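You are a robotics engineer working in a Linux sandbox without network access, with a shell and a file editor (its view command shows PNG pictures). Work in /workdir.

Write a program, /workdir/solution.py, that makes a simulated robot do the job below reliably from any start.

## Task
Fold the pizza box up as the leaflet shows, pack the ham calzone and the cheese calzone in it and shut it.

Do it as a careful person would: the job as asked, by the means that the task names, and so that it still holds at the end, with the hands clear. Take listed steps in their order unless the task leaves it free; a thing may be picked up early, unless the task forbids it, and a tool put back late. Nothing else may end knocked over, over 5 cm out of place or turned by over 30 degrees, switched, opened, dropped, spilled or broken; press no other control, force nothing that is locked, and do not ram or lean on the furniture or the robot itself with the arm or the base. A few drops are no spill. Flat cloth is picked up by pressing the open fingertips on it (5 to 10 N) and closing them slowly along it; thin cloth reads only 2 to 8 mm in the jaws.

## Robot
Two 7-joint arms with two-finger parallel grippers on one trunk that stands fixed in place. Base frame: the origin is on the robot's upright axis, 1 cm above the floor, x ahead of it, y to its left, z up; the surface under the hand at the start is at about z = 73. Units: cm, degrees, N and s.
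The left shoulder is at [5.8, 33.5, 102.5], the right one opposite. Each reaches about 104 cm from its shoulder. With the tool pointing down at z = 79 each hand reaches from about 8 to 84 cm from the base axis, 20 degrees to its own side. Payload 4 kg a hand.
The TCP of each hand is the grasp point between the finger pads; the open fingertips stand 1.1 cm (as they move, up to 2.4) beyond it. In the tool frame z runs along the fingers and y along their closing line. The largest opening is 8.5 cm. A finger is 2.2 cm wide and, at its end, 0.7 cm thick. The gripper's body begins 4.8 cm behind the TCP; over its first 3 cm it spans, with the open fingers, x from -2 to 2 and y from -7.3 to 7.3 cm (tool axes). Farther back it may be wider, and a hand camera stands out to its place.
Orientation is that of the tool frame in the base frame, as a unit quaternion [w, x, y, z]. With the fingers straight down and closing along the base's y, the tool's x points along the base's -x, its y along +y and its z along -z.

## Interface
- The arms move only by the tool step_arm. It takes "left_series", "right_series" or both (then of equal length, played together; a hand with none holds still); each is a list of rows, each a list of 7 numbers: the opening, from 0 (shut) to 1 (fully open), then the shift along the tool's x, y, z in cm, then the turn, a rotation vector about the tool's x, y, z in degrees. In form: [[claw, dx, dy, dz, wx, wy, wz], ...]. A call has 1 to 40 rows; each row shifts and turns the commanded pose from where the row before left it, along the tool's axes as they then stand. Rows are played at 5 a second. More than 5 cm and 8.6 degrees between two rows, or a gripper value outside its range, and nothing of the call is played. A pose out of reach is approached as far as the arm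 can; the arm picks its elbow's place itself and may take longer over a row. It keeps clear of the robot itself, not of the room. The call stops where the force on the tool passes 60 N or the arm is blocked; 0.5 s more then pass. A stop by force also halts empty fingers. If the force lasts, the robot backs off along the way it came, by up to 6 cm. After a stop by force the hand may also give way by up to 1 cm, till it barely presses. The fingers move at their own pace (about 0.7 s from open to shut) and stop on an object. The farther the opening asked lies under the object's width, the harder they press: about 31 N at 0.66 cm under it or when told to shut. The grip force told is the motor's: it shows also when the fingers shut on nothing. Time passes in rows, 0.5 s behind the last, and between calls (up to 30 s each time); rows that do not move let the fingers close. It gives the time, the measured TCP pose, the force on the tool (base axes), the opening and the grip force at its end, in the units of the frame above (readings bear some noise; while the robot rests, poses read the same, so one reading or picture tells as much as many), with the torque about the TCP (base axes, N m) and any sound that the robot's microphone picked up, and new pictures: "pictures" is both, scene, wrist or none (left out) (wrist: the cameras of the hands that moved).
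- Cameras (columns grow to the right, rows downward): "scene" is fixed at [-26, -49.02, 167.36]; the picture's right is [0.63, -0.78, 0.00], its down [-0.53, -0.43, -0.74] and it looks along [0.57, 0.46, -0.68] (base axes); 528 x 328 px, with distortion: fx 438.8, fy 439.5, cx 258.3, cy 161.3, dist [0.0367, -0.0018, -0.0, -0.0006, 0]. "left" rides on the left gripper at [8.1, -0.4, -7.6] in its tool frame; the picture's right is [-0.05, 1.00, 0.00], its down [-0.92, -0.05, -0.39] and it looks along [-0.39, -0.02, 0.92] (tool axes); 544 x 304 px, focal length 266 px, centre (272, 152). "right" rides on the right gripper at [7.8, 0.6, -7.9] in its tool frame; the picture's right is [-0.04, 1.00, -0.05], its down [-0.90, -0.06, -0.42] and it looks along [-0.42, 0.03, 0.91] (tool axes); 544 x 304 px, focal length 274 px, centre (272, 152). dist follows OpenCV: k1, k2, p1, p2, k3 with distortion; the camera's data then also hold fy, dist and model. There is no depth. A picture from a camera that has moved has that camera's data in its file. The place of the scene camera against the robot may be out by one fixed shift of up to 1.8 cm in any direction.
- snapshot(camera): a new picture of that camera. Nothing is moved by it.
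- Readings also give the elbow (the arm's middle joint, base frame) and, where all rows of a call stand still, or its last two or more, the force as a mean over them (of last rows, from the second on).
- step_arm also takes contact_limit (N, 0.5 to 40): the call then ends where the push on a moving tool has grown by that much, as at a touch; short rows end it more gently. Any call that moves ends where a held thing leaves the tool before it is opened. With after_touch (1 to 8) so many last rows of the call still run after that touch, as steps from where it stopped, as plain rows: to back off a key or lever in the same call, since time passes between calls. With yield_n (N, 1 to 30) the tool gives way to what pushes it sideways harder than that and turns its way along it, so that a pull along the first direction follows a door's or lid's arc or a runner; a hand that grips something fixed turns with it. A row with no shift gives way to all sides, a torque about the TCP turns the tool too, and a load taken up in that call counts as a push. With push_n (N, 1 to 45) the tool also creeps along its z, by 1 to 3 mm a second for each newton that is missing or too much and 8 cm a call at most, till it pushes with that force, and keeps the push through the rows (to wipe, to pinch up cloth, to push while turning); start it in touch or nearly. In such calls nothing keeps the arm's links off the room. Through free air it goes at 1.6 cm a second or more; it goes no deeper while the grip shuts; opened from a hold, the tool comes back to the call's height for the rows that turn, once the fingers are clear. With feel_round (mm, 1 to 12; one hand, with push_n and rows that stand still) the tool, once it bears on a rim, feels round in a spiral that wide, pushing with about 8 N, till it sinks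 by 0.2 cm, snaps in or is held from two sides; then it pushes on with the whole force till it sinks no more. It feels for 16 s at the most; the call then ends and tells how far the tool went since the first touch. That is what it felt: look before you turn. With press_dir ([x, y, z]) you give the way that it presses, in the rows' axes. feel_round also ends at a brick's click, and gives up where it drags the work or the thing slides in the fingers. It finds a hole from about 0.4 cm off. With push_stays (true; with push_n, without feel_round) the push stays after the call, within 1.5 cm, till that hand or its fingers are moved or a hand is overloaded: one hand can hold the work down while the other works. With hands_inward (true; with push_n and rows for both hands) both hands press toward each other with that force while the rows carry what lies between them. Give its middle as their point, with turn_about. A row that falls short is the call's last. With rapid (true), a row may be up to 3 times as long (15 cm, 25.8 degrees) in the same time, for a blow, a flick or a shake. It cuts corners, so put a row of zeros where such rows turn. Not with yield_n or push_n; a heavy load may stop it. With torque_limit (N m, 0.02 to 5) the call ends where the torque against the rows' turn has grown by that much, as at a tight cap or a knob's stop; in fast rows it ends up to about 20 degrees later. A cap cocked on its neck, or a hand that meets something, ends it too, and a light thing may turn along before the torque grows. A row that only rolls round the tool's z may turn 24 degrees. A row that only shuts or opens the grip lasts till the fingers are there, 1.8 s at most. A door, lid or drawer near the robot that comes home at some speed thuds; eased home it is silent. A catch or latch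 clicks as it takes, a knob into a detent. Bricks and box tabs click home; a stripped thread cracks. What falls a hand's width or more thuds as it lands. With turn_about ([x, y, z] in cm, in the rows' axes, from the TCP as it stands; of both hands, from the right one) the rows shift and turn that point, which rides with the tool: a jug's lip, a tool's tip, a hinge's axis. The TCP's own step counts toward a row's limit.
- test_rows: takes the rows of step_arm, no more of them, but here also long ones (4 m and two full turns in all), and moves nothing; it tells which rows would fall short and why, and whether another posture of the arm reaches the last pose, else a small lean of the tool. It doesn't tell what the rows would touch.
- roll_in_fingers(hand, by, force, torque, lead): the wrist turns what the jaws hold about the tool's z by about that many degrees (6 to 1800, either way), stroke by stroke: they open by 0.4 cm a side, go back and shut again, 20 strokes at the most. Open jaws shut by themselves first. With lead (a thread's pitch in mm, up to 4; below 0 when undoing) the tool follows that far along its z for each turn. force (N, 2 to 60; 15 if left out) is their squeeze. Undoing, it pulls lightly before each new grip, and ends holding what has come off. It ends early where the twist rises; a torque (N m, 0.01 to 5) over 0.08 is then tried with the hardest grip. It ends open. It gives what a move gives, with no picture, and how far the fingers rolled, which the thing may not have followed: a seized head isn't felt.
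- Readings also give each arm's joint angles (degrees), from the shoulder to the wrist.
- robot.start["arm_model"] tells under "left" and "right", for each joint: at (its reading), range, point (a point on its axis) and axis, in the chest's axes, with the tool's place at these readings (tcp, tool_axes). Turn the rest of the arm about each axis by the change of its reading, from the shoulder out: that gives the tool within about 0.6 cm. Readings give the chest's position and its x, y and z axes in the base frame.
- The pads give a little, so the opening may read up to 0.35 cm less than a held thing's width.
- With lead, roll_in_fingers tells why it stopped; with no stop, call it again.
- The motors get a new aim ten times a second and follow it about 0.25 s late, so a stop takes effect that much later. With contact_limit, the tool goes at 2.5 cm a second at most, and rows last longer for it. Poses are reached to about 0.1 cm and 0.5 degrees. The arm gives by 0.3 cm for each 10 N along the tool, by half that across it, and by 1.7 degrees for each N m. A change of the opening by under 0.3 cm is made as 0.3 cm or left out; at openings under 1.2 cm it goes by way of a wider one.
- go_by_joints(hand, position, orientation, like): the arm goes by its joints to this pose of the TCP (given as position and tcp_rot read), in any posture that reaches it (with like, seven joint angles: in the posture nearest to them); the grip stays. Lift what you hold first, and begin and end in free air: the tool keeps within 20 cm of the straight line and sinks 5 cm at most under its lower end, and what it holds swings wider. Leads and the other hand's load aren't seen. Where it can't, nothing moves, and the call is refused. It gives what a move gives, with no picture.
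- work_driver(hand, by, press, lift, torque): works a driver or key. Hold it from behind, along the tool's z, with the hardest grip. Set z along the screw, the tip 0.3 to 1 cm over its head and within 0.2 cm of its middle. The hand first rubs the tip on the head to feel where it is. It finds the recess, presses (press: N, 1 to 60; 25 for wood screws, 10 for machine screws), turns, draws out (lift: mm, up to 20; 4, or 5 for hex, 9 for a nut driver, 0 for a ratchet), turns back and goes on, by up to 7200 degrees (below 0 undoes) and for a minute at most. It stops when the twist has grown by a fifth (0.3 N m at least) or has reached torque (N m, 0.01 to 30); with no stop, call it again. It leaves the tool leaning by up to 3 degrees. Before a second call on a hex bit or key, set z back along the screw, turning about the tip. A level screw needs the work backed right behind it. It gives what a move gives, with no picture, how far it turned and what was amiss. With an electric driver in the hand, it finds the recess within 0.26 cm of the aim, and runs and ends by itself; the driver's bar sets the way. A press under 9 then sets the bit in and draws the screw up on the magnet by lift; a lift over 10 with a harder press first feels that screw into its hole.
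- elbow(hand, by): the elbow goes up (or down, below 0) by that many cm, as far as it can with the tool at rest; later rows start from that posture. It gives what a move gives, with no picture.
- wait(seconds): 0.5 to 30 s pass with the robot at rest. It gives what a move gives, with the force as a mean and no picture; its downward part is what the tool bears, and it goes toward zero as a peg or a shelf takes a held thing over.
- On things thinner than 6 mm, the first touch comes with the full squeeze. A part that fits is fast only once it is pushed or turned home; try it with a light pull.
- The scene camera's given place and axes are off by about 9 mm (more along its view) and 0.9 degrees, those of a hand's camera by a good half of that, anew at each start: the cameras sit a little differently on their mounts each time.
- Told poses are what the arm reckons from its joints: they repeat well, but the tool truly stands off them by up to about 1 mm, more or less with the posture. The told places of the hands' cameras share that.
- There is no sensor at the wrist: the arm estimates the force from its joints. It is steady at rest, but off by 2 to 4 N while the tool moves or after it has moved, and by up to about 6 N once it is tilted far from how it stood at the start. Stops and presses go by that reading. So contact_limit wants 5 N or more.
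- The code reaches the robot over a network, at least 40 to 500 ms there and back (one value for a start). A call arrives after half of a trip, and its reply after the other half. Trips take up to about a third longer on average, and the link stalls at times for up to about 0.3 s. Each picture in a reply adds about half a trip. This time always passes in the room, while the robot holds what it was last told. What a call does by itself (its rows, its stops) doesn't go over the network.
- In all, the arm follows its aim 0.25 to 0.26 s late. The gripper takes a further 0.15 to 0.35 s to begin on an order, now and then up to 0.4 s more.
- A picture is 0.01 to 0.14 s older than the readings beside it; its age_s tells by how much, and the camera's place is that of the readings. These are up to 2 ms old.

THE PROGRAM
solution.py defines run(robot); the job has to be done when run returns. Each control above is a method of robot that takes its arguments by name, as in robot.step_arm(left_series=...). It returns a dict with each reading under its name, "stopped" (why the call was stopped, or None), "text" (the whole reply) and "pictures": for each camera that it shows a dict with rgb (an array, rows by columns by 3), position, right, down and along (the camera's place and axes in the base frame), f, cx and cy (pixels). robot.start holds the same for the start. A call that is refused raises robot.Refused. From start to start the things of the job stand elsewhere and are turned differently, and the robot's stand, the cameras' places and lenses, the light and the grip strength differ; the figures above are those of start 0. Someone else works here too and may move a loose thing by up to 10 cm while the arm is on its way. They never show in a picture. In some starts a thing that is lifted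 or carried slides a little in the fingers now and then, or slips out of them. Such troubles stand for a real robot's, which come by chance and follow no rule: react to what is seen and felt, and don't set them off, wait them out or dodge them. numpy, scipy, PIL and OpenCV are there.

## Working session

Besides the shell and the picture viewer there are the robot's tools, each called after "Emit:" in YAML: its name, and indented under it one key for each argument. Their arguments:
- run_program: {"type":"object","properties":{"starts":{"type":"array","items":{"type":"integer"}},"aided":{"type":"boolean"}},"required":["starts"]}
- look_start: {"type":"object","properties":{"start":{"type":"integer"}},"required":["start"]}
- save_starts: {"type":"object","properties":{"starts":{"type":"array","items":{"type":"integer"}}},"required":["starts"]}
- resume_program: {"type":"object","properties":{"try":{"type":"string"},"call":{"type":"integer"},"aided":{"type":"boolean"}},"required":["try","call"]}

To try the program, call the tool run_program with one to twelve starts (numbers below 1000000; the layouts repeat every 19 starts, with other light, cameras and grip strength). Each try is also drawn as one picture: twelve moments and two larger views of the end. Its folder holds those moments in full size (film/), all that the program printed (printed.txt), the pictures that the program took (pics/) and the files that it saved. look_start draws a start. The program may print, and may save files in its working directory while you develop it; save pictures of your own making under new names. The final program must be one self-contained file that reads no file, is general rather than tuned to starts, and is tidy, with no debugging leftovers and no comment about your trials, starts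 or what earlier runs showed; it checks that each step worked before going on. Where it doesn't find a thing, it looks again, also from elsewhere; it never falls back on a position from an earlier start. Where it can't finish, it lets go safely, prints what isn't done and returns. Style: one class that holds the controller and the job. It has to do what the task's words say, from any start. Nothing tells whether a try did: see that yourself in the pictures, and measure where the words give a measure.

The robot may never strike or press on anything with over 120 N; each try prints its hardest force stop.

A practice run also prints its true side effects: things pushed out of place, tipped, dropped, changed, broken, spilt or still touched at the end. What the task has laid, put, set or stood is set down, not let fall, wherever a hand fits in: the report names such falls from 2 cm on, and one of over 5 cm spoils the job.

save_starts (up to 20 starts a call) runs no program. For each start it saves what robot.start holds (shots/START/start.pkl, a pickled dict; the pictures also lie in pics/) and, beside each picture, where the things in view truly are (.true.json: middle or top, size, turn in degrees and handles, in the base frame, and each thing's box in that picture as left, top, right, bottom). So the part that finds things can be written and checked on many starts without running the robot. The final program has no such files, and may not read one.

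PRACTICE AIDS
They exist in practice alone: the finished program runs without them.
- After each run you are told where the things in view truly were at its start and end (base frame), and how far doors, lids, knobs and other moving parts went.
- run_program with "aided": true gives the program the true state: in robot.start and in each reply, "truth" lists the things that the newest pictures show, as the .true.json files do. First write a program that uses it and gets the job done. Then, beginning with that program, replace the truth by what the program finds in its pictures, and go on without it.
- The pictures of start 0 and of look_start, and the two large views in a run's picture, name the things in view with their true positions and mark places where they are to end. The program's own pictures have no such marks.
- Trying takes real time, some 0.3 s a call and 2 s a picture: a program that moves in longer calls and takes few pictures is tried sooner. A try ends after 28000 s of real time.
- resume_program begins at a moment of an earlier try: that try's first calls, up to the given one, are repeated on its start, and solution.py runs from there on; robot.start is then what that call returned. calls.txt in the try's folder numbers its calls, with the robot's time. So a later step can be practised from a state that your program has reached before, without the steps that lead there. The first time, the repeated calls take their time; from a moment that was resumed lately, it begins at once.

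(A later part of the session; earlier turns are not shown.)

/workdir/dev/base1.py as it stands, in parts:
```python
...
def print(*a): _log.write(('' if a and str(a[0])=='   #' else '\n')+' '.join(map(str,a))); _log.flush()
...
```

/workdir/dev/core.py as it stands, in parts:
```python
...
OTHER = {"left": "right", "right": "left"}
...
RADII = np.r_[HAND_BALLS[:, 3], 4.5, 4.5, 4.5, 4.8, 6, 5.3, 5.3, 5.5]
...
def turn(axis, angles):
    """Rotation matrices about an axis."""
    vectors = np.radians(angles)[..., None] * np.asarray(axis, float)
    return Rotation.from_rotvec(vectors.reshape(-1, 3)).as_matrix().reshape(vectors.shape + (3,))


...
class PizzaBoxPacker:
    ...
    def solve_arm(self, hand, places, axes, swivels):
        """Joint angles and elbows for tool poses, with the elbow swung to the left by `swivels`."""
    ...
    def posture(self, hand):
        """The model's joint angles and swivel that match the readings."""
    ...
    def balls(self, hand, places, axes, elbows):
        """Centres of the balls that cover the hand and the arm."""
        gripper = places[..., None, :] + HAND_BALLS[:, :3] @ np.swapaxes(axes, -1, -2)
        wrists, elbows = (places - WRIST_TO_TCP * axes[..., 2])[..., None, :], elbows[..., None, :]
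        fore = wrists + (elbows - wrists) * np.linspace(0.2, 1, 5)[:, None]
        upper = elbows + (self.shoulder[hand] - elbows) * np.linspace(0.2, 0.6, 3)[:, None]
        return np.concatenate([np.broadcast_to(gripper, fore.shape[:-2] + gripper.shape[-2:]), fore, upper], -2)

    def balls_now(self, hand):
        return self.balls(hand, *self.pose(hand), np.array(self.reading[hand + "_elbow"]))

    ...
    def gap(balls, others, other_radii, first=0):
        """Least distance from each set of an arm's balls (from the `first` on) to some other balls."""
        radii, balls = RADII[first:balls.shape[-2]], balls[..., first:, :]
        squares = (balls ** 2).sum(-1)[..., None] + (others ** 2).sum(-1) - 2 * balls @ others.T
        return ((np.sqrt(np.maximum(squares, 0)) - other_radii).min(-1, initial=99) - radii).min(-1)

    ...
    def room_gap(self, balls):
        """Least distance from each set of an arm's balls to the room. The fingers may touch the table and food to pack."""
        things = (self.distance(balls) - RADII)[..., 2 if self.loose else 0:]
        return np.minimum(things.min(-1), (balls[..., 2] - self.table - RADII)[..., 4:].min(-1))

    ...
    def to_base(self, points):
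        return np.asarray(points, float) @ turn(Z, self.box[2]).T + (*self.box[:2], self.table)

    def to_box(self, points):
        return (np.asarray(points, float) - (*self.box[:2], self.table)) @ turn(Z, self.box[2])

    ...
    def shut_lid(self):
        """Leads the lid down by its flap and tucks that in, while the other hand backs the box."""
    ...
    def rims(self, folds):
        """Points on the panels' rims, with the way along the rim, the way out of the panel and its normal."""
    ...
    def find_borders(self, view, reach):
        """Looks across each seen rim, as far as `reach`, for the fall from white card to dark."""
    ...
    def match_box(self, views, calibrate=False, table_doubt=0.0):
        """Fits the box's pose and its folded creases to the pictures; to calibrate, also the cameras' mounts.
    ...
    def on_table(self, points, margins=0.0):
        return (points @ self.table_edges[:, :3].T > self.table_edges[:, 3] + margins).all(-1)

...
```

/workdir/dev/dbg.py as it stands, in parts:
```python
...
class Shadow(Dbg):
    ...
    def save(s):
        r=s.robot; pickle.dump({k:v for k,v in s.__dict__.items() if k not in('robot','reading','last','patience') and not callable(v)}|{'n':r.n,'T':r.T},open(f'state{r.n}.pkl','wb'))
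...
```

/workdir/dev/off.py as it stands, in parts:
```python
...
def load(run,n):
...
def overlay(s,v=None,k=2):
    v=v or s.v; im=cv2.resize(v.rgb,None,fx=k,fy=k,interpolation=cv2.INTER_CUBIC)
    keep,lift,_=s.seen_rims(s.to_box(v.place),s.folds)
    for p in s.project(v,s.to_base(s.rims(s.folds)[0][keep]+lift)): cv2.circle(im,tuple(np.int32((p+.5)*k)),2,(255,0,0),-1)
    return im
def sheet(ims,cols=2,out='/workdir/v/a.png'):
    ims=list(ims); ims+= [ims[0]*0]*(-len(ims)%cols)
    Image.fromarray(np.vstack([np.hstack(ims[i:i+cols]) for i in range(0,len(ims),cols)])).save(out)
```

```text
truly, at the start (base frame, cm): pizza box middle [60.4, 13.9, 73.3], turned 9.0 degrees; ham calzone middle [70.4, -17.6, 75.4], turned -117.0 degrees; pizza box inside top [60.4, 14.1, 73.5], turned 9.0 degrees; cheese calzone middle [60.5, -12.7, 75.4], turned 69.0 degrees; baking board middle [65.1, -15.7, 73.7], turned -96.0 degrees; pizza box left front ear middle [52.2, 2.5, 73.3], turned to -0.0 degrees (shut 90.0, open 0.0); pizza box inner wall middle [62.6, -0.7, 73.3], turned to 0.0 degrees (shut 90.0, open 0.0); pizza box wall top middle [62.3, 1.8, 73.3], turned to 0.0 degrees (shut 90.0, open 0.0); pizza box front wall middle [61.9, 4.2, 73.3], turned to -0.0 degrees (shut 90.0, open 0.0); pizza box left back ear middle [49.2, 22.1, 73.3], turned to 0.0 degrees (shut 90.0, open 0.0); pizza box left lid wing middle [48.7, 31.8, 73.3], turned to 0.0 degrees (shut 90.0, open 0.0); pizza box back wall middle [58.9, 23.7, 73.3], turned to -0.0 degrees (shut 90.0, open 0.0); pizza box lid middle [57.5, 32.8, 73.3], turned to 0.0 degrees (shut 90.0, open 0.0); pizza box left side middle [50.7, 12.4, 73.3], turned to 0.0 degrees (shut 90.0, open 0.0); pizza box right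 front ear middle [71.6, 5.5, 73.3], turned to -0.0 degrees (shut 90.0, open 0.0); pizza box lid flap middle [56.1, 41.6, 73.3], turned to 0.0 degrees (shut 90.0, open 0.0)
truly, at the end (base frame, cm): pizza box middle [55.4, 5.8, 73.3], turned -1.0 degrees; ham calzone middle [58.3, 6.3, 74.8], turned -91.0 degrees; pizza box inside top [55.4, 6.0, 73.5], turned -1.0 degrees; cheese calzone middle [52.3, 6.3, 74.8], turned 91.0 degrees; pizza box lid flap middle [55.8, 24.0, 89.4], turned to 58.2 degrees (shut 90.0, open 0.0); pizza box right lid wing middle [62.9, 19.5, 83.0], turned to 89.8 degrees (shut 90.0, open 0.0); pizza box lid middle [55.7, 20.8, 81.9], turned to 20.1 degrees (shut 90.0, open 0.0); pizza box left lid wing middle [48.5, 19.8, 83.0], turned to 89.3 degrees (shut 90.0, open 0.0); pizza box right back ear middle [60.8, 13.2, 75.5], turned to 85.5 degrees (shut 90.0, open 0.0); pizza box back wall middle [55.6, 15.2, 74.6], turned to 36.7 degrees (shut 90.0, open 0.0); pizza box left back ear middle [50.3, 13.4, 75.5], turned to 85.3 degrees (shut 90.0, open 0.0); pizza box right side middle [63.0, 5.6, 75.5], turned to 90.2 degrees (shut 90.0, open 0.0); pizza box left side middle [47.7, 6.0, 75.5], turned to 89.8 degrees (shut 90.0, open 0.0); pizza box wall top middle [55.2, -1.6, 77.6], turned to 93.5 degrees (shut 90.0, open 0.0); pizza box inner wall middle [55.2, -1.2, 75.5], turned to 85.5 degrees (shut 90.0, open 0.0); pizza box front wall middle [55.2, -1.9, 75.5], turned to 89.3 degrees (shut 90.0, open 0.0)
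truly, parts that move: pizza box left front ear turns from 90 (shut) to 0 (open) degrees: -0 at the start, -77.8 to 153.8 on the way, 89.5 at the end; pizza box inner wall turns from 90 (shut) to 0 (open) degrees: 0 at the start, -1.9 to 105.1 on the way, 85.5 at the end; pizza box wall top turns from 90 (shut) to 0 (open) degrees: 0 at the start, 0 to 97.9 on the way, 93.5 at the end; pizza box front wall turns from 90 (shut) to 0 (open) degrees: -0 at the start, -0 to 90.8 on the way, 89.3 at the end; pizza box left back ear turns from 90 (shut) to 0 (open) degrees: 0 at the start, -77.8 to 157 on the way, 85.3 at the end; pizza box left lid wing turns from 90 (shut) to 0 (open) degrees: 0 at the start, 0 to 160.9 on the way, 89.3 at the end; pizza box back wall turns from 90 (shut) to 0 (open) degrees: -0 at the start, -0.1 to 90.6 on the way, 36.7 at the end; pizza box lid turns from 90 (shut) to 0 (open) degrees: 0 at the start, -23.4 to 47.7 on the way, 20.1 at the end

start 67: the program ran to its end; ended at 1194 s after 447 calls; force stops 0; side effects: none; picture: runs/083_start67/film.png
truly, at the start (base frame, cm): pizza box middle [50.1, 11.2, 73.7], turned -59.0 degrees; ham calzone middle [65.9, -8.0, 75.9], turned -34.0 degrees; pizza box inside top [50.3, 11.3, 73.8], turned -59.0 degrees; cheese calzone middle [74.9, -9.8, 75.9], turned 115.0 degrees; pizza box left back ear middle [53.4, 24.7, 73.7], turned to 0.0 degrees (shut 90.0, open 0.0); pizza box left side middle [45.0, 19.6, 73.7], turned to 0.0 degrees (shut 90.0, open 0.0); pizza box back wall middle [58.5, 16.3, 73.7], turned to -0.0 degrees (shut 90.0, open 0.0); pizza box left lid wing middle [62.2, 28.8, 73.7], turned to 0.0 degrees (shut 90.0, open 0.0); pizza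 box right front ear middle [46.6, -2.4, 73.7], turned to -0.0 degrees (shut 90.0, open 0.0); pizza box left front ear middle [36.5, 14.4, 73.7], turned to -0.0 degrees (shut 90.0, open 0.0); pizza box lid middle [66.5, 21.1, 73.7], turned to 0.0 degrees (shut 90.0, open 0.0); pizza box front wall middle [41.7, 6.1, 73.7], turned to -0.0 degrees (shut 90.0, open 0.0); baking board middle [70.3, -9.8, 74.1], turned -98.0 degrees; pizza box wall top middle [39.6, 4.8, 73.7], turned to -0.0 degrees (shut 90.0, open 0.0); pizza box right side middle [55.2, 2.8, 73.7], turned to 0.0 degrees (shut 90.0, open 0.0); pizza box right back ear middle [63.5, 7.9, 73.7], turned to 0.0 degrees (shut 90.0, open 0.0)
truly, at the end (base frame, cm): pizza box lid flap middle [52.2, 17.4, 79.6], turned to 87.1 degrees (shut 90.0, open 0.0); pizza box lid middle [49.9, 10.4, 79.6], turned to 81.2 degrees (shut 90.0, open 0.0); pizza box right lid wing middle [43.2, 13.3, 78.1], turned to 90.0 degrees (shut 90.0, open 0.0); pizza box left lid wing middle [56.9, 8.6, 78.1], turned to 89.5 degrees (shut 90.0, open 0.0); pizza box right side middle [42.9, 13.8, 75.8], turned to 89.8 degrees (shut 90.0, open 0.0); pizza box left side middle [57.4, 8.8, 75.8], turned to 90.0 degrees (shut 90.0, open 0.0); pizza box back wall middle [47.6, 3.9, 75.8], turned to 85.6 degrees (shut 90.0, open 0.0); baking board middle [70.3, -9.8, 74.1], turned -98.0 degrees
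truly, parts that move: pizza box left back ear turns from 90 (shut) to 0 (open) degrees: 0 at the start, -78.9 to 153 on the way, 89.2 at the end; pizza box left side turns from 90 (shut) to 0 (open) degrees: 0 at the start, 0 to 161.4 on the way, 90 at the end; pizza box back wall turns from 90 (shut) to 0 (open) degrees: -0 at the start, -0.2 to 90.6 on the way, 85.6 at the end; pizza box left lid wing turns from 90 (shut) to 0 (open) degrees: 0 at the start, 0 to 163.9 on the way, 89.5 at the end; pizza box right front ear turns from 90 (shut) to 0 (open) degrees: -0 at the start, -76.4 to 156.6 on the way, 89.5 at the end; pizza box left front ear turns from 90 (shut) to 0 (open) degrees: -0 at the start, -78.9 to 154.9 on the way, 89.5 at the end; pizza box lid turns from 90 (shut) to 0 (open) degrees: 0 at the start, -13.7 to 81.2 on the way, 81.2 at the end; pizza box front wall turns from 90 (shut) to 0 (open) degrees: -0 at the start, -0 to 90.7 on the way, 89.3 at the end

start 68: the program ran to its end; ended at 1177 s after 445 calls; force stops 0; side effects: none; picture: runs/083_start68/film.png
truly, at the start (base frame, cm): pizza box middle [55.8, 26.3, 73.3], turned -97.0 degrees; ham calzone middle [54.7, 5.8, 75.4], turned -32.0 degrees; pizza box inside top [56.0, 26.3, 73.5], turned -97.0 degrees; cheese calzone middle [62.5, 2.2, 75.4], turned -91.0 degrees; pizza box left front ear middle [47.0, 37.2, 73.3], turned to -0.0 degrees (shut 90.0, open 0.0); pizza box wall top middle [43.6, 27.8, 73.3], turned to -0.0 degrees (shut 90.0, open 0.0); pizza box front wall middle [46.1, 27.5, 73.3], turned to -0.0 degrees (shut 90.0, open 0.0); pizza box inner wall middle [41.2, 28.1, 73.3], turned to -0.0 degrees (shut 90.0, open 0.0);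 pizza box left side middle [57.0, 36.1, 73.3], turned to 0.0 degrees (shut 90.0, open 0.0); pizza box right front ear middle [44.7, 17.8, 73.3], turned to -0.0 degrees (shut 90.0, open 0.0); pizza box left back ear middle [66.7, 34.9, 73.3], turned to 0.0 degrees (shut 90.0, open 0.0); pizza box right side middle [54.7, 16.6, 73.3], turned to 0.0 degrees (shut 90.0, open 0.0); pizza box back wall middle [65.6, 25.2, 73.3], turned to -0.0 degrees (shut 90.0, open 0.0); pizza box right back ear middle [64.4, 15.4, 73.3], turned to 0.0 degrees (shut 90.0, open 0.0); pizza box left lid wing middle [76.2, 32.8, 73.3], turned to 0.0 degrees (shut 90.0, open 0.0)
truly, at the end (base frame, cm): pizza box inside top [55.3, 30.7, 73.5], turned 162.0 degrees; pizza box lid middle [55.2, 30.2, 77.8], turned to 92.0 degrees (shut 90.0, open 0.0); pizza box wall top middle [57.6, 37.9, 77.6], turned to 90.5 degrees (shut 90.0, open 0.0); pizza box right lid wing middle [48.3, 32.7, 76.1], turned to 87.4 degrees (shut 90.0, open 0.0); pizza box lid flap middle [57.4, 37.1, 76.2], turned to 87.2 degrees (shut 90.0, open 0.0); pizza box right side middle [48.1, 33.2, 75.5], turned to 89.6 degrees (shut 90.0, open 0.0); pizza box left lid wing middle [62.2, 28.3, 76.1], turned to 87.3 degrees (shut 90.0, open 0.0); pizza box back wall middle [53.0, 23.5, 75.5], turned to 86.9 degrees (shut 90.0, open 0.0); pizza box inner wall middle [57.5, 37.5, 75.5], turned to 88.6 degrees (shut 90.0, open 0.0); pizza box front wall middle [57.7, 38.2, 75.5], turned to 89.3 degrees (shut 90.0, open 0.0); pizza box left side middle [62.7, 28.5, 75.5], turned to 89.3 degrees (shut 90.0, open 0.0); baking board middle [57.7, 4.9, 73.7], turned 88.0 degrees
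truly, parts that move: pizza box left front ear turns from 90 (shut) to 0 (open) degrees: -0 at the start, -78.9 to 147.3 on the way, 89.5 at the end; pizza box wall top turns from 90 (shut) to 0 (open) degrees: -0 at the start, -1.5 to 98 on the way, 90.5 at the end; pizza box front wall turns from 90 (shut) to 0 (open) degrees: -0 at the start, -0 to 90.7 on the way, 89.3 at the end; pizza box inner wall turns from 90 (shut) to 0 (open) degrees: -0 at the start, -1.1 to 105.3 on the way, 88.6 at the end; pizza box left side turns from 90 (shut) to 0 (open) degrees: 0 at the start, 0 to 161 on the way, 89.3 at the end; pizza box right front ear turns from 90 (shut) to 0 (open) degrees: -0 at the start, -77.8 to 158.5 on the way, 89.5 at the end; pizza box left back ear turns from 90 (shut) to 0 (open) degrees: 0 at the start, -78.9 to 146.3 on the way, 89.3 at the end; pizza box right side turns from 90 (shut) to 0 (open) degrees: 0 at the start, 0 to 160.5 on the way, 89.6 at the end

start 69: the program ran to its end; ended at 1045 s after 409 calls; force stops 0; side effects: none; picture: runs/083_start69/film.png
truly, at the start (base frame, cm): pizza box middle [54.7, 13.1, 75.1], turned -98.0 degrees; ham calzone middle [65.6, -7.0, 77.2], turned 45.0 degrees; pizza box inside top [54.9, 13.1, 75.2], turned -98.0 degrees; cheese calzone middle [74.1, -13.3, 77.2], turned -152.0 degrees; pizza box left side middle [56.1, 22.8, 75.1], turned to 0.0 degrees (shut 90.0, open 0.0); pizza box left front ear middle [46.1, 24.2, 75.1], turned to -0.0 degrees (shut 90.0, open 0.0); pizza box front wall middle [45.0, 14.5, 75.1], turned to -0.0 degrees (shut 90.0, open 0.0); pizza box wall top middle [42.5, 14.8, 75.1], turned to -0.0 degrees (shut 90.0, open 0.0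); pizza box inner wall middle [40.1, 15.1, 75.1], turned to -0.0 degrees (shut 90.0, open 0.0); pizza box left back ear middle [65.7, 21.5, 75.1], turned to 0.0 degrees (shut 90.0, open 0.0); pizza box back wall middle [64.5, 11.8, 75.1], turned to -0.0 degrees (shut 90.0, open 0.0); pizza box right side middle [53.4, 3.4, 75.1], turned to 0.0 degrees (shut 90.0, open 0.0); pizza box right front ear middle [43.5, 4.8, 75.1], turned to -0.0 degrees (shut 90.0, open 0.0); pizza box right back ear middle [63.1, 2.1, 75.1], turned to 0.0 degrees (shut 90.0, open 0.0); pizza box left lid wing middle [75.2, 19.2, 75.1], turned to 0.0 degrees (shut 90.0, open 0.0); pizza box lid middle [73.7, 10.5, 75.1], turned to 0.0 degrees (shut 90.0, open 0.0)
truly, at the end (base frame, cm): pizza box inside top [53.4, 8.8, 75.2], turned 152.0 degrees; pizza box lid middle [53.1, 8.4, 79.4], turned to 93.0 degrees (shut 90.0, open 0.0); pizza box wall top middle [57.0, 15.5, 79.3], turned to 94.0 degrees (shut 90.0, open 0.0); pizza box right side middle [46.7, 12.6, 77.2], turned to 89.8 degrees (shut 90.0, open 0.0); pizza box lid flap middle [56.6, 14.7, 77.7], turned to 86.4 degrees (shut 90.0, open 0.0); pizza box back wall middle [49.8, 2.1, 77.2], turned to 87.0 degrees (shut 90.0, open 0.0); pizza box inner wall middle [56.8, 15.1, 77.2], turned to 85.1 degrees (shut 90.0, open 0.0); pizza box left lid wing middle [59.7, 5.2, 77.7], turned to 87.5 degrees (shut 90.0, open 0.0); pizza box front wall middle [57.1, 15.8, 77.2], turned to 89.3 degrees (shut 90.0, open 0.0); pizza box left side middle [60.2, 5.4, 77.2], turned to 89.7 degrees (shut 90.0, open 0.0); baking board middle [71.0, -10.7, 75.4], turned -113.0 degrees
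truly, parts that move: pizza box left side turns from 90 (shut) to 0 (open) degrees: 0 at the start, 0 to 161 on the way, 89.7 at the end; pizza box left front ear turns from 90 (shut) to 0 (open) degrees: -0 at the start, -78.9 to 151.1 on the way, 89.5 at the end; pizza box front wall turns from 90 (shut) to 0 (open) degrees: -0 at the start, -0 to 90.6 on the way, 89.3 at the end; pizza box wall top turns from 90 (shut) to 0 (open) degrees: -0 at the start, -0 to 97.8 on the way, 94 at the end; pizza box inner wall turns from 90 (shut) to 0 (open) degrees: -0 at the start, -2.9 to 109.7 on the way, 85.1 at the end; pizza box left back ear turns from 90 (shut) to 0 (open) degrees: 0 at the start, -78.9 to 151.7 on the way, 89.3 at the end; pizza box back wall turns from 90 (shut) to 0 (open) degrees: -0 at the start, -0.1 to 90.6 on the way, 87 at the end; pizza box right side turns from 90 (shut) to 0 (open) degrees: 0 at the start, 0 to 160.6 on the way, 89.8 at the end

start 70: the program ran to its end; ended at 1148 s after 441 calls; force stops 0; side effects: none; picture: runs/083_start70/film.png
truly, at the start (base frame, cm): pizza box middle [56.8, 14.8, 73.4], turned -101.0 degrees; ham calzone middle [70.0, -11.2, 75.5], turned 156.0 degrees; pizza box inside top [56.9, 14.8, 73.6], turned -101.0 degrees; cheese calzone middle [81.3, -9.4, 75.5], turned -67.0 degrees; pizza box left front ear middle [48.9, 26.4, 73.4], turned to -0.0 degrees (shut 90.0, open 0.0); pizza box front wall middle [47.1, 16.7, 73.4], turned to -0.0 degrees (shut 90.0, open 0.0); pizza box wall top middle [44.7, 17.2, 73.4], turned to -0.0 degrees (shut 90.0, open 0.0); pizza box inner wall middle [42.3, 17.7, 73.4], turned to -0.0 degrees (shut 90.0, open 0.0); pizza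 box left side middle [58.7, 24.4, 73.4], turned to 0.0 degrees (shut 90.0, open 0.0); pizza box right front ear middle [45.0, 7.2, 73.4], turned to -0.0 degrees (shut 90.0, open 0.0); pizza box left back ear middle [68.3, 22.5, 73.4], turned to 0.0 degrees (shut 90.0, open 0.0); pizza box right side middle [54.8, 5.2, 73.4], turned to 0.0 degrees (shut 90.0, open 0.0); pizza box back wall middle [66.4, 12.9, 73.4], turned to -0.0 degrees (shut 90.0, open 0.0); pizza box right back ear middle [64.4, 3.3, 73.4], turned to 0.0 degrees (shut 90.0, open 0.0); pizza box left lid wing middle [77.5, 19.6, 73.4], turned to 0.0 degrees (shut 90.0, open 0.0); pizza box lid middle [75.5, 11.0, 73.4], turned to 0.0 degrees (shut 90.0, open 0.0)
truly, at the end (base frame, cm): pizza box inside top [51.8, 0.0, 73.6], turned -31.0 degrees; pizza box lid middle [52.0, 0.5, 77.8], turned to 92.9 degrees (shut 90.0, open 0.0); pizza box wall top middle [47.9, -6.5, 77.7], turned to 94.4 degrees (shut 90.0, open 0.0); pizza box left lid wing middle [45.6, 3.9, 76.1], turned to 87.6 degrees (shut 90.0, open 0.0); pizza box left side middle [45.1, 3.8, 75.6], turned to 90.0 degrees (shut 90.0, open 0.0); pizza box lid flap middle [48.4, -5.8, 76.1], turned to 86.5 degrees (shut 90.0, open 0.0); pizza box inner wall middle [48.1, -6.1, 75.6], turned to 84.7 degrees (shut 90.0, open 0.0); pizza box front wall middle [47.8, -6.8, 75.6], turned to 89.3 degrees (shut 90.0, open 0.0); pizza box back wall middle [55.6, 6.5, 75.6], turned to 87.0 degrees (shut 90.0, open 0.0); pizza box right lid wing middle [58.1, -3.4, 76.1], turned to 90.9 degrees (shut 90.0, open 0.0); pizza box right side middle [58.3, -4.0, 75.6], turned to 89.9 degrees (shut 90.0, open 0.0); baking board middle [75.4, -11.7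, 73.8], turned 98.0 degrees
truly, parts that move: pizza box left front ear turns from 90 (shut) to 0 (open) degrees: -0 at the start, -78.5 to 155.9 on the way, 89.5 at the end; pizza box front wall turns from 90 (shut) to 0 (open) degrees: -0 at the start, -0 to 90.7 on the way, 89.3 at the end; pizza box wall top turns from 90 (shut) to 0 (open) degrees: -0 at the start, -1.1 to 98 on the way, 94.4 at the end; pizza box inner wall turns from 90 (shut) to 0 (open) degrees: -0 at the start, -1.1 to 110.5 on the way, 84.7 at the end; pizza box left side turns from 90 (shut) to 0 (open) degrees: 0 at the start, 0 to 160.8 on the way, 90 at the end; pizza box right front ear turns from 90 (shut) to 0 (open) degrees: -0 at the start, -78.3 to 154.3 on the way, 89.5 at the end; pizza box left back ear turns from 90 (shut) to 0 (open) degrees: 0 at the start, -78.4 to 155.7 on the way, 89.3 at the end; pizza box right side turns from 90 (shut) to 0 (open) degrees: 0 at the start, 0 to 160.7 on the way, 89.9 at the end

start 72: the program ran to its end; ended at 1191 s after 457 calls; force stops 0; side effects: none; picture: runs/083_start72/film.png
truly, at the start (base frame, cm): pizza box middle [61.4, 24.6, 73.4], turned -48.0 degrees; ham calzone middle [75.0, 2.5, 75.5], turned 154.0 degrees; pizza box inside top [61.5, 24.7, 73.5], turned -48.0 degrees; cheese calzone middle [82.5, 7.9, 75.5], turned -48.0 degrees; pizza box left side middle [54.9, 32.0, 73.4], turned to 0.0 degrees (shut 90.0, open 0.0); pizza box left back ear middle [62.2, 38.4, 73.4], turned to 0.0 degrees (shut 90.0, open 0.0); pizza box left front ear middle [47.4, 25.3, 73.4], turned to -0.0 degrees (shut 90.0, open 0.0); pizza box left lid wing middle [70.0, 44.1, 73.4], turned to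 0.0 degrees (shut 90.0, open 0.0); pizza box back wall middle [68.7, 31.1, 73.4], turned to -0.0 degrees (shut 90.0, open 0.0); pizza box front wall middle [54.0, 18.1, 73.4], turned to -0.0 degrees (shut 90.0, open 0.0); pizza box wall top middle [52.2, 16.4, 73.4], turned to -0.0 degrees (shut 90.0, open 0.0); pizza box inner wall middle [50.3, 14.8, 73.4], turned to -0.0 degrees (shut 90.0, open 0.0); pizza box lid middle [75.7, 37.3, 73.4], turned to 0.0 degrees (shut 90.0, open 0.0); pizza box right side middle [67.9, 17.3, 73.4], turned to 0.0 degrees (shut 90.0, open 0.0); pizza box right front ear middle [60.4, 10.6, 73.4], turned to -0.0 degrees (shut 90.0, open 0.0); pizza box right back ear middle [75.2, 23.8, 73.4], turned to 0.0 degrees (shut 90.0, open 0.0)
truly, at the end (base frame, cm): pizza box middle [78.3, 29.5, 73.4], turned 101.0 degrees; ham calzone middle [78.4, 26.2, 74.8], turned -169.0 degrees; pizza box inside top [78.1, 29.5, 73.5], turned 101.0 degrees; cheese calzone middle [77.1, 32.0, 74.8], turned -170.0 degrees; pizza box lid flap middle [52.6, 24.7, 79.7], turned to 50.2 degrees (shut 90.0, open 0.0); pizza box left lid wing middle [61.4, 18.9, 77.5], turned to 87.9 degrees (shut 90.0, open 0.0); pizza box lid middle [59.9, 26.0, 75.9], turned to 14.8 degrees (shut 90.0, open 0.0); pizza box right lid wing middle [58.7, 33.4, 77.5], turned to 82.1 degrees (shut 90.0, open 0.0); pizza box left back ear middle [71.8, 23.0, 75.5], turned to 84.3 degrees (shut 90.0, open 0.0); pizza box right back ear middle [69.8, 33.2, 75.5], turned to 82.2 degrees (shut 90.0, open 0.0); pizza box back wall middle [68.6, 27.7, 73.5], turned to 3.4 degrees (shut 90.0, open 0.0); pizza box left side middle [79.7, 22.0, 75.6], turned to 90.0 degrees (shut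 90.0, open 0.0); pizza box right side middle [76.9, 37.0, 75.6], turned to 90.0 degrees (shut 90.0, open 0.0); pizza box wall top middle [85.5, 30.8, 77.8], turned to 80.8 degrees (shut 90.0, open 0.0); pizza box inner wall middle [85.1, 30.8, 75.7], turned to 98.1 degrees (shut 90.0, open 0.0); pizza box front wall middle [85.8, 30.9, 75.6], turned to 89.4 degrees (shut 90.0, open 0.0)
truly, parts that move: pizza box left side turns from 90 (shut) to 0 (open) degrees: 0 at the start, 0 to 160.7 on the way, 90 at the end; pizza box left back ear turns from 90 (shut) to 0 (open) degrees: 0 at the start, -78.4 to 155.8 on the way, 84.3 at the end; pizza box left front ear turns from 90 (shut) to 0 (open) degrees: -0 at the start, -78.4 to 149.5 on the way, 89.5 at the end; pizza box left lid wing turns from 90 (shut) to 0 (open) degrees: 0 at the start, 0 to 159.9 on the way, 87.9 at the end; pizza box back wall turns from 90 (shut) to 0 (open) degrees: -0 at the start, -0.3 to 90.6 on the way, 3.4 at the end; pizza box front wall turns from 90 (shut) to 0 (open) degrees: -0 at the start, -0 to 90.6 on the way, 89.4 at the end; pizza box wall top turns from 90 (shut) to 0 (open) degrees: -0 at the start, -0 to 97.8 on the way, 80.8 at the end; pizza box inner wall turns from 90 (shut) to 0 (open) degrees: -0 at the start, -0.6 to 110.5 on the way, 98.1 at the end
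```

```bash
cd /workdir; for n in 60 63 64 66 67 72; do echo "--- $n"; grep -c . runs/083_start$n/log.txt; grep '^!!' runs/083_start$n/log.txt | cut -c1-190; tail -4 runs/083_start$n/log.txt | cut -c1-190; done; for n in 58 62 65 68 69 70; do echo "--- $n"; grep '^!!' runs/083_start$n/log.txt | cut -c1-170; done
```

```text
--- 60
45
!! 421 the box cannot be found < make_reachable inspect inspect
  inspect 421 0.18 err[ -6.    1.6 -18.8] 
!! 421 the box cannot be found < make_reachable inspect inspect
  inspect 423 0.67 err[-0.2  0.2 90.1] BW=94/45 LID=86/23
DONE 423 1114.9 BW=94/45 LID=86/23 FL=60/55
--- 63
51
!! 393 something is in the left hand's way < perform perform shut_lid stroke
!! 401 something is in the left hand's way < perform perform shut_lid stroke
!! 407 something is in the right hand's way < perform perform shut_lid stroke
!! 414 something is in the right hand's way < perform perform shut_lid stroke
  inspect 410 0.88 err[-0.  -0.   0.1] FL=74/87
410 shut_lid  r c1.4 lean 0 
414 step t=1146.1 r[ 0.  -4.3  7.7] F[-1 -1  2]  #  {'stopped': 'stopped in row 10 (right hand): the force on the tool changed by as much as was asked; the'}
!! 414 something is in the right hand's way < perform perform shut_lid stroke
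--- 64
46
!! 342 the work is out of reach < pack_one pack_one take_places
!! 434 the hand finds no way behind the box < perform perform shut_lid
  track 430 0.48 moved[ 0.3  0.5 -0. ] err[ 0.5 -0.1  0.1]
!! 434 the hand finds no way behind the box < perform perform shut_lid
  inspect 437 0.69 err[ -1.7  31.8 128.3] LID=81/20 FL=88/58
DONE 437 1300.7 LID=81/20 FL=88/58
--- 66
41
!! 400 the hand finds no way behind the box < perform perform shut_lid
392 shut_lid  l c3.8 lean 0 
!! 400 the hand finds no way behind the box < perform perform shut_lid
  inspect 405 0.78 err[ 0.1 -0.2  0.1] BW=98/37 LID=79/20 FL=90/58
DONE 405 1152.0 BW=98/37 LID=79/20 FL=90/58
--- 67
59
!! 430 something is in the left hand's way < perform perform shut_lid stroke
!! 437 something is in the left hand's way < perform perform shut_lid stroke
!! 442 something is in the left hand's way < perform perform shut_lid stroke
!! 446 the left arm has no room for its move < perform perform shut_lid stroke glide
  inspect 444 0.88 err[ 0.1  0.9 -0.1] BW=98/86 LID=72/81 FL=73/87
444 shut_lid  l c0.8 lean 0 
  track 446 1.02 moved[-0.1  0.   0.2] err[0.2 0.9 0.2]
!! 446 the left arm has no room for its move < perform perform shut_lid stroke glide
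--- 72
45
!! 39 the work is out of reach < perform perform take_places
  inspect 439 0.76 err[-0.2  0.3 -0.2] WT=90/81 IW=90/98
439 shut_lid  l c3.1 lean 0 
  inspect 457 0.64 err[0.2 4.4 0.6] WT=90/81 IW=90/98 BW=92/3 LID=90/15 FL=90/50
DONE 457 1190.8 WT=90/81 IW=90/98 BW=92/3 LID=90/15 FL=90/50
--- 58
--- 62
--- 65
!! 36 the work is out of reach < perform perform take_places
--- 68
!! 37 the work is out of reach < perform perform take_places
--- 69
--- 70
```

```bash
cd /workdir; f(){ awk -v a=$2 -v b=$3 '{n=($1=="inspect"||$1=="track"||$1=="!!")?$2:$1} n+0>=a && n+0<=b' runs/$1/all.txt | grep -v "snap t=None  #  $" | sed "s/{'stopped': 'stopped in //; s/the force on the tool changed by as much as was asked.*/TOUCH/; s/  */ /g; s/\[ /[/g; s/ \]/]/g; s/t=[0-9.None]* //; s/gaps [^#]*//" | cut -c1-${4:-150}; }; declare -f f > dev/f.sh; echo 63; f 083_start63 383 396; echo 67; f 083_start67 422 433; echo 72; f 083_start72 436 457
```

```text
63
 track 383 0.94 moved[-0. 0.1 -0.1] err[-0.1 0.1 0.2]
384 step l[-0. 5.5 19.2] F[0 1 2] # BW=65 LID=33 FL=66 
385 step l[0. -6.6 13.1] F[0 0 2] # BW=91 LID=47 FL=68 
386 go_b r[10. -1.6 16.3] F[-2 -1 0] # RBE=90 
387 go_b r[-0.5 10.5 11.2] F[0 1 0] # LBE=90 FL=70 
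388 step r[-0.4 8.6 3.3] F[0 1 1] # LID=45 FL=74 piz[41.1 12.5 75.1 -86. 0.] ham[41.7 9.6 76.5 -176. 0.] che[41.2 15.6 76.5 5. 0.] 
389 step l[0. -7.6 4.7] F[1 -3 4] # BW=87 LID=79 FL=103 
390 step l[-0.1 -9.5 4.7] F[0 1 1] # FL=89 piz[40.8 12.5 75. -86. 0.] ham[41.4 9.6 76.5 -176. 0.] che[40.9 15.6 76.5 6. 0.] 
391 step l[-0.1 -9.5 4.7] F[0 1 1] # 
392 step l[0. -4.9 9.1] F[-1 1 1] # 
393 step l[0. -5. 7.7] F[0 0 4] # LID=81 FL=87 row 9 (left hand): TOUCH
!! 393 something is in the left hand's way < perform perform shut_lid stroke
394 step r[0.5 9.7 8.] F[0 -1 -1] # 
395 go_b r[15.3 19.5 11.6] F[-2 -1 0] # 
396 go_b l[-0. -5. 12.7] F[0 2 -1] # 
67
 track 422 0.76 moved[-0.1 0.4 0.4] err[0.2 -0.2 0.4]
423 step l[-0. 4.2 19.] F[1 2 2] # LBE=88 RBE=88 BW=69 LID=34 FL=62 
424 step l[-0.1 -6.5 13.] F[2 2 3] # BW=90 LID=47 FL=68 
425 go_b r[-0.2 10.7 11.1] F[-1 0 1] # LBE=90 RBE=90 
426 step r[-0.2 8.8 3.1] F[-1 3 -1] # FL=72 piz[50.1 11. 73.7 161. 0.] 
427 step l[-0. -7.5 4.6] F[0 -2 2] # LID=77 FL=104 ham[52.9 9.9 75.1 -110. 0.] che[47.3 11.9 75.1 69. 0.] 
428 step l[0. -9.3 4.6] F[1 2 -1] # BW=89 FL=91 piz[50.1 11.2 73.7 161. 0.] 
429 step l[0. -4.8 8.9] F[0 -1 0] # 
430 step l[-0. -4.8 7.7] F[1 -1 5] # BW=86 LID=81 FL=87 ham[52.9 10.1 75.1 -110. 0.] che[47.4 12.1 75.1 69. 0.] row 9 (left hand): TOUCH
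!! 430 something is in the left hand's way < perform perform shut_lid stroke
431 step r[-0.3 10.4 8.] F[1 -2 0] # 
432 go_b r[4.7 22.9 11.6] F[-1 -1 -1] # 
433 go_b l[0.7 -5.2 29.4] F[-1 1 1] # 
72
436 step l[7.8 0. 12.] F[-1 0 0] w2.49 g0 # 
437 step l[7.8 -0. 12.] F[-1 0 0] # 
438 go_b l[1.1 13.5 30.5] F[0 0 0] # 
 inspect 439 0.76 err[-0.2 0.3 -0.2] WT=90/81 IW=90/98
439 shut_lid l c3.1 lean 0 
440 go_b l[0. 17.2 23.5] F[0 1 1] # 
 track 441 0.93 moved[0.1 0.1 0.1] err[-0.1 0.2 -0.1]
442 step l[0. 4.1 19.] F[-1 1 1] # LBE=88 RBE=88 BW=68 LID=34 FL=64 
443 step l[-0. -6.5 13.1] F[0 2 0] # LBE=86 RBE=86 BW=41 
444 go_b r[-41. 37.2 16.6] F[-1 -1 1] # 
445 go_b r[-8.5 23.7 23.2] F[-1 -1 0] # FL=59 
446 go_b r[0.7 10.6 11.1] F[0 0 1] # RBE=82 BW=11 LID=20 FL=91 piz[76.7 28.9 73.4 99. 0.] ham[76.7 25.6 74.8 -170. 0.] che[75.6 31.4 74.8 -171. 0.] 
447 step r[0.8 8.7 3.2] F[1 -1 0] # BW=0 LID=11 FL=55 piz[78.7 29.6 73.4 101. 0.] ham[78.8 26.4 74.8 -169. 0.] che[77.5 32.2 74.8 -170. 0.] 
448 step l[-0. -7.4 4.8] F[1 1 0] # 
449 step l[-0. -9.4 4.7] F[0 1 0] # 
450 step l[0. -4.9 9.2] F[0 0 0] # 
451 step l[0. -4.9 4.8] F[0 1 1] # 
452 step r[0.8 10.6 3.2] F[-1 -3 1] # piz[78.4 29.5 73.4 101. 0.] ham[78.5 26.3 74.8 -169. 0.] che[77.2 32.1 74.8 -170. 0.] 
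453 step l[-0. -4.8 8.1] F[1 0 -2] # 
454 step r[0.8 10.7 8.] F[0 0 1] # BW=4 LID=15 
455 go_b r[-19.5 24. 11.7] F[-1 -1 2] # FL=50 
456 go_b l[1. 2.5 24.5] F[0 0 -1] # 
 inspect 457 0.64 err[0.2 4.4 0.6] WT=90/81 IW=90/98 BW=92/3 LID=90/15 FL=90/50
```

```bash
cd /workdir; . dev/f.sh; for n in 58 62 65 68 69 70; do a=$(grep -m1 " shut_lid " runs/083_start$n/log.txt | cut -d' ' -f1); echo "-- $n"; f 083_start$n $((a+3)) $((a+14)) 200 | grep "LID=\|FL=\|heard" | sed 's/piz.*//; s/ham.*//; s/[LR]BE=[0-9]* //g; s/^[0-9]* step//' | tr '\n' '|'; echo; done; ls runs/083_start63/pics | tail -8
```

```text
-- 58
 l[-0. 4.3 18.9] F[1 1 0] # BW=68 LID=34 FL=65 | l[0. -6.5 13.] F[0 1 1] # BW=90 LID=48 FL=68 | r[0.8 8.6 3.2] F[1 4 2] # FL=72 | l[0. -7.7 4.6] F[0 -6 2] # BW=86 LID=83 FL=101 | l[-0. -9.5 4.6] F[1 1 -1] # FL=92 | l[-0. -4.9 4.7] F[0 -1 2] # LID=93 FL=87 |
-- 62
 l[0. 5.9 19.1] F[0 1 -1] # BW=66 LID=34 FL=60 | l[-0. -6.7 12.9] F[-3 -2 -2] # BW=91 LID=50 | l[-0.1 -7.7 4.6] F[-1 -4 2] # BW=88 LID=83 FL=99 | l[-0. -9.5 4.5] F[1 -2 -2] # FL=90 | l[0. -5. 4.5] F[2 -1 -4] # LID=93 FL=86 |
-- 65
 l[-0. 4.6 19.1] F[0 1 2] # BW=67 LID=35 FL=61 | l[-0. -6.6 13.1] F[0 1 2] # BW=90 LID=48 LW=87 FL=65 | r[0.5 8.6 3.2] F[3 4 1] # LID=47 FL=69 | l[-0. -7.8 4.8] F[0 -5 2] # BW=86 LID=83 FL=101 | l[0. -9.6 4.7] F[1 1 0] # FL=90 | l[0. -5. 4.7] F[1 0 -1] # LID=92 FL=87 |
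-- 68
 l[-0. 4.2 19.] F[1 1 2] # BW=69 LID=35 FL=60 | l[-0. -6.4 13.1] F[-2 1 2] # BW=91 LID=49 RW=86 | r[0.1 8.8 3.] F[2 5 0] # FL=62 | l[-0. -7.6 4.8] F[0 -4 1] # BW=87 LID=83 FL=100 che[52.3 30.7 74.7 73. 0.] | l[0. -9.3 4.8] F[-1 1 0] # FL=90 | l[-0.1 -4.8 4.8] F[-1 1 0] # LID=92 FL=87 |
-- 69
 l[-0. 4.3 19.] F[1 -1 0] # BW=68 LID=35 FL=62 | l[-0. -6.5 12.9] F[0 0 1] # BW=91 LID=50 LW=87 | r[0.1 8.7 3.3] F[0 6 2] # FL=64 | l[-0. -7.8 4.6] F[1 -6 1] # BW=86 LID=85 FL=99 | l[-0.1 -9.5 4.6] F[3 1 -1] # FL=91 | l[-0.1 -4.8 4.6] F[3 -1 1] # LID=93 FL=86 |
-- 70
 l[0.8 4.6 19.4] F[-3 -2 -2] # BW=69 LID=33 FL=62 | l[0.7 -6.6 13.3] F[-2 0 0] # BW=91 LID=48 | r[-0.8 8.7 3.5] F[-1 2 0] # FL=68 | l[0.7 -7.8 4.9] F[0 -4 0] # BW=89 LID=80 FL=101 | l[0.7 -9.5 4.9] F[-2 1 0] # BW=87 FL=92 | l[0.8 -5.1 9.2] F[-2 -1 -1] # LID=81 | l[0.9 -5.1 4.9] F[0 0 0] # LID=93 FL=87 |
460_right.json
460_right.png
464_left.json
464_left.png
467_right.json
467_right.png
469_scene.json
469_scene.png
```

```bash
cd /workdir; python3 - <<'E'
from PIL import Image
import glob
F=sorted(glob.glob('runs/083_start63/film/*.png')); print(F[-3:],Image.open(F[-1]).size)
a=Image.open('runs/083_start63/pics/469_scene.png').convert('RGB')
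import json,numpy as np
j=json.load(open('runs/083_start63/pics/469_scene.json')); p=np.array([40.7,12.5,79])-j['position']; u=j['cx']+j['f']*(p@j['right'])/(p@j['along']); v=j['cy']+j['f']*(p@j['down'])/(p@j['along'])
a=a.crop((u-68,v-38,u+68,v+38)).resize((544,304),Image.BICUBIC)
b=Image.open('runs/083_start63/pics/467_right.png').convert('RGB')
o=Image.new('RGB',(1088,304)); o.paste(a,(0,0)); o.paste(b,(544,0)); o.save('v/a.png')
E
```

```text
['runs/083_start63/film/09_906s.png', 'runs/083_start63/film/10_1066s.png', 'runs/083_start63/film/11_1146s.png'] (640, 400)
```

View /workdir/v/a.png

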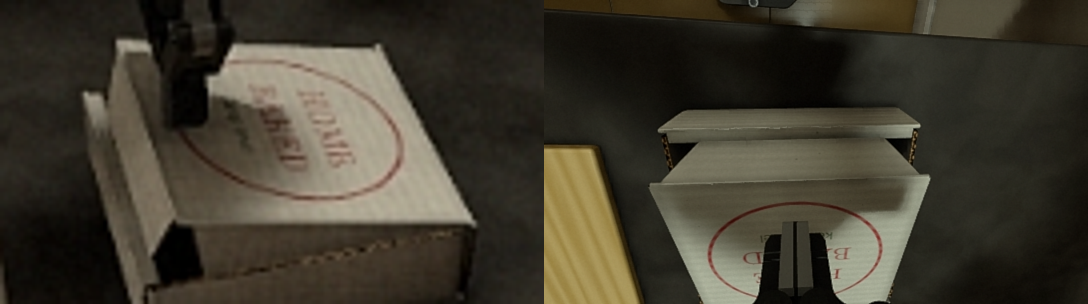

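```bash
cd /workdir; . dev/f.sh; f 083_start60 392 422 130 | grep -v " go_b \|# $"; for n in 60 64 66 72; do ls runs/083_start$n/view*.pkl | sed 's/.*view//; s/.pkl//' | sort -n | tail -7 | tr '\n' ' '; echo; done; cat > /tmp/v.py <<'E'
from off import *
I=[]
for a in sys.argv[1:]:
    r,n=a.split('@'); s=load(r,int(n)); I.append(overlay(s,k=1)); print(a,s.box,s.B,[round(s.folds[k]) for k in ('back','lid','flap')],s.to_box(s.v.place))
sheet(I)
E
```

```text
394 step l[2.8 -0.4 4.8] F[1 -1 1] w4.4 g3 # che[56. 17.3 79.4 -104. 0.] 
395 step l[2.8 -0.3 0.9] F[2 -1 -1] w4.4 g2 # che[56.1 17.3 75.5 -104. 0.] 
396 step l[2.8 -0.3 1.1] F[2 -1 0] w5.36 g0 # che[56.1 17.4 75.3 -105. 0.] 
 inspect 403 0.65 err[-0.1 -0. -0.5] 
405 slide_box [57.8 8.2 104.9] l c0.8 lean 0 
 track 407 0.85 moved[0.3 0.1 0.1] err[0.2 0.2 -0.3]
410 step l[7.7 0. 1.2] F[0 -1 2] w0.28 g30 # piz[53.5 17.5 73.8 -15. 0.] ham[50.9 19.2 75.3 -103. 0.] che[56.4 17.3 75.3 -105. 0.]
411 step l[2.7 -1.2 1.2] F[2 2 0] w0.28 g30 # piz[57.9 8.4 73.9 105. 0.] ham[57.7 5.3 75.3 17. 0.] che[56.7 11. 75.3 15. 0.] 
 inspect 421 0.18 err[-6. 1.6 -18.8] 
!! 421 the box cannot be found < make_reachable inspect inspect
403 405 407 416 419 421 423 
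375 399 401 404 427 430 437 
363 366 369 392 396 402 405 
404 426 428 430 439 441 457 
```

```bash
cd /workdir; dev/py /tmp/v.py 083_start60@416 083_start60@419 083_start60@421 083_start64@437 083_start66@402 083_start72@457
```

```text
083_start60@416 [ 57.8   8.2 104.9] [ 57.9   8.4 105.1] [46, 25, 60] [ 0.2  4.  42.1]
083_start60@419 [ 57.8   8.2 104.9] [ 57.9   8.4 105. ] [46, 25, 60] [ 2.9 12.4 58. ]
083_start60@421 [ 57.8   8.2 104.9] [ 57.9   8.4 105. ] [46, 25, 60] [-6.5 15.1 57.4]
083_start64@437 [35.4 24.5 48.1] [35.  24.2 48. ] [90, 50, 56] [ 0.6 -1.3 40.9]
083_start66@402 [55.3  5.8 -1.4] [55.4  5.8 -1.5] [90, 50, 59] [-0.7 -4.5 40.7]
083_start72@457 [ 64.9  23.4 103.3] [ 78.3  29.5 100.6] [90, 90, 90] [-0.4 -3.4 36.3]
```

View /workdir/v/a.png

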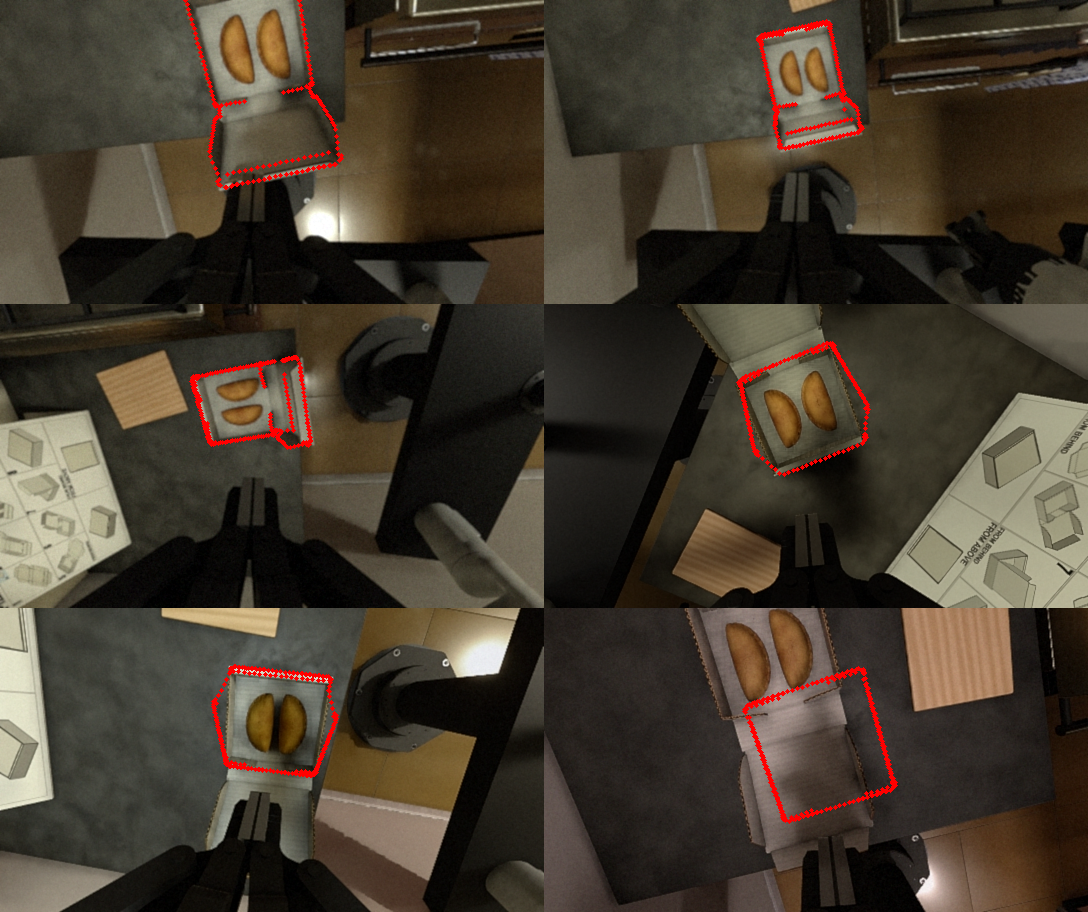

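```bash
cd /workdir; cat > /tmp/r.py <<'E'
from off import *
for r,n in (('083_start64',430),('083_start66',396)):
    s=load(r,n); st=pickle.load(open(f'runs/{r}/state{n-3-(n==396)}.pkl','rb')); now=s.reading; s.reading=pickle.load(open(f'runs/{r}/view{n-3-(n==396)}.pkl','rb'))[0]
    g=s.shut_lid(); p=next(g); bk=g.gi_frame.f_locals['backing']; h=p.hand; o=OTHER[h]; s.reading=now
    stop,ax=bk.pose; rear=turn(Z,s.box[2])@Y
    for up in (0,4,8):
        pose=(stop+2*rear*(up>0)+Z*up,ax); j,e=s.solve_arm(o,*pose,np.array(bk.swivel)); B=s.balls(o,*pose,e)
        print(r,h,round(p.cost,1),up,j,'room',s.room_gap(B).round(1),'other',s.gap(B,p.balls[1],RADII).round(1))
    print(' now',s.posture(o)[0],s.to_box(s.pose(o)[0]),s.gap(s.balls_now(o),p.balls[1],RADII).round(1))
for n in (403,416,419,421):
    s=load('083_start60',n); f=s.match_box([s.v]); b=s.find_borders(s.v,.2); P=s.to_base(s.rims(s.folds)[0][b.index]); e=s.v.place
    on=s.on_table(e+(P-e)*((e[2]-s.table)/(e[2]-P[:,2]))[:,None]); print(n,len(f),f.mean().round(2),len(on),on.mean().round(2),(b.weights[on]>.2).mean().round(2),(b.weights[P[:,2]<s.table+5]>.2).mean().round(2))
E
dev/py /tmp/r.py
```

```text
Traceback (most recent call last):
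  File "/tmp/r.py", line 3, in <module>
    s=load(r,n); st=pickle.load(open(f'runs/{r}/state{n-3-(n==396)}.pkl','rb')); now=s.reading; s.reading=pickle.load(open(f'runs/{r}/view{n-3-(n==396)}.pkl','rb'))[0]
                                ~~~~^^^^^^^^^^^^^^^^^^^^^^^^^^^^^^^^^^^^^^^^^^
FileNotFoundError: [Errno 2] No such file or directory: 'runs/083_start64/state427.pkl'
```

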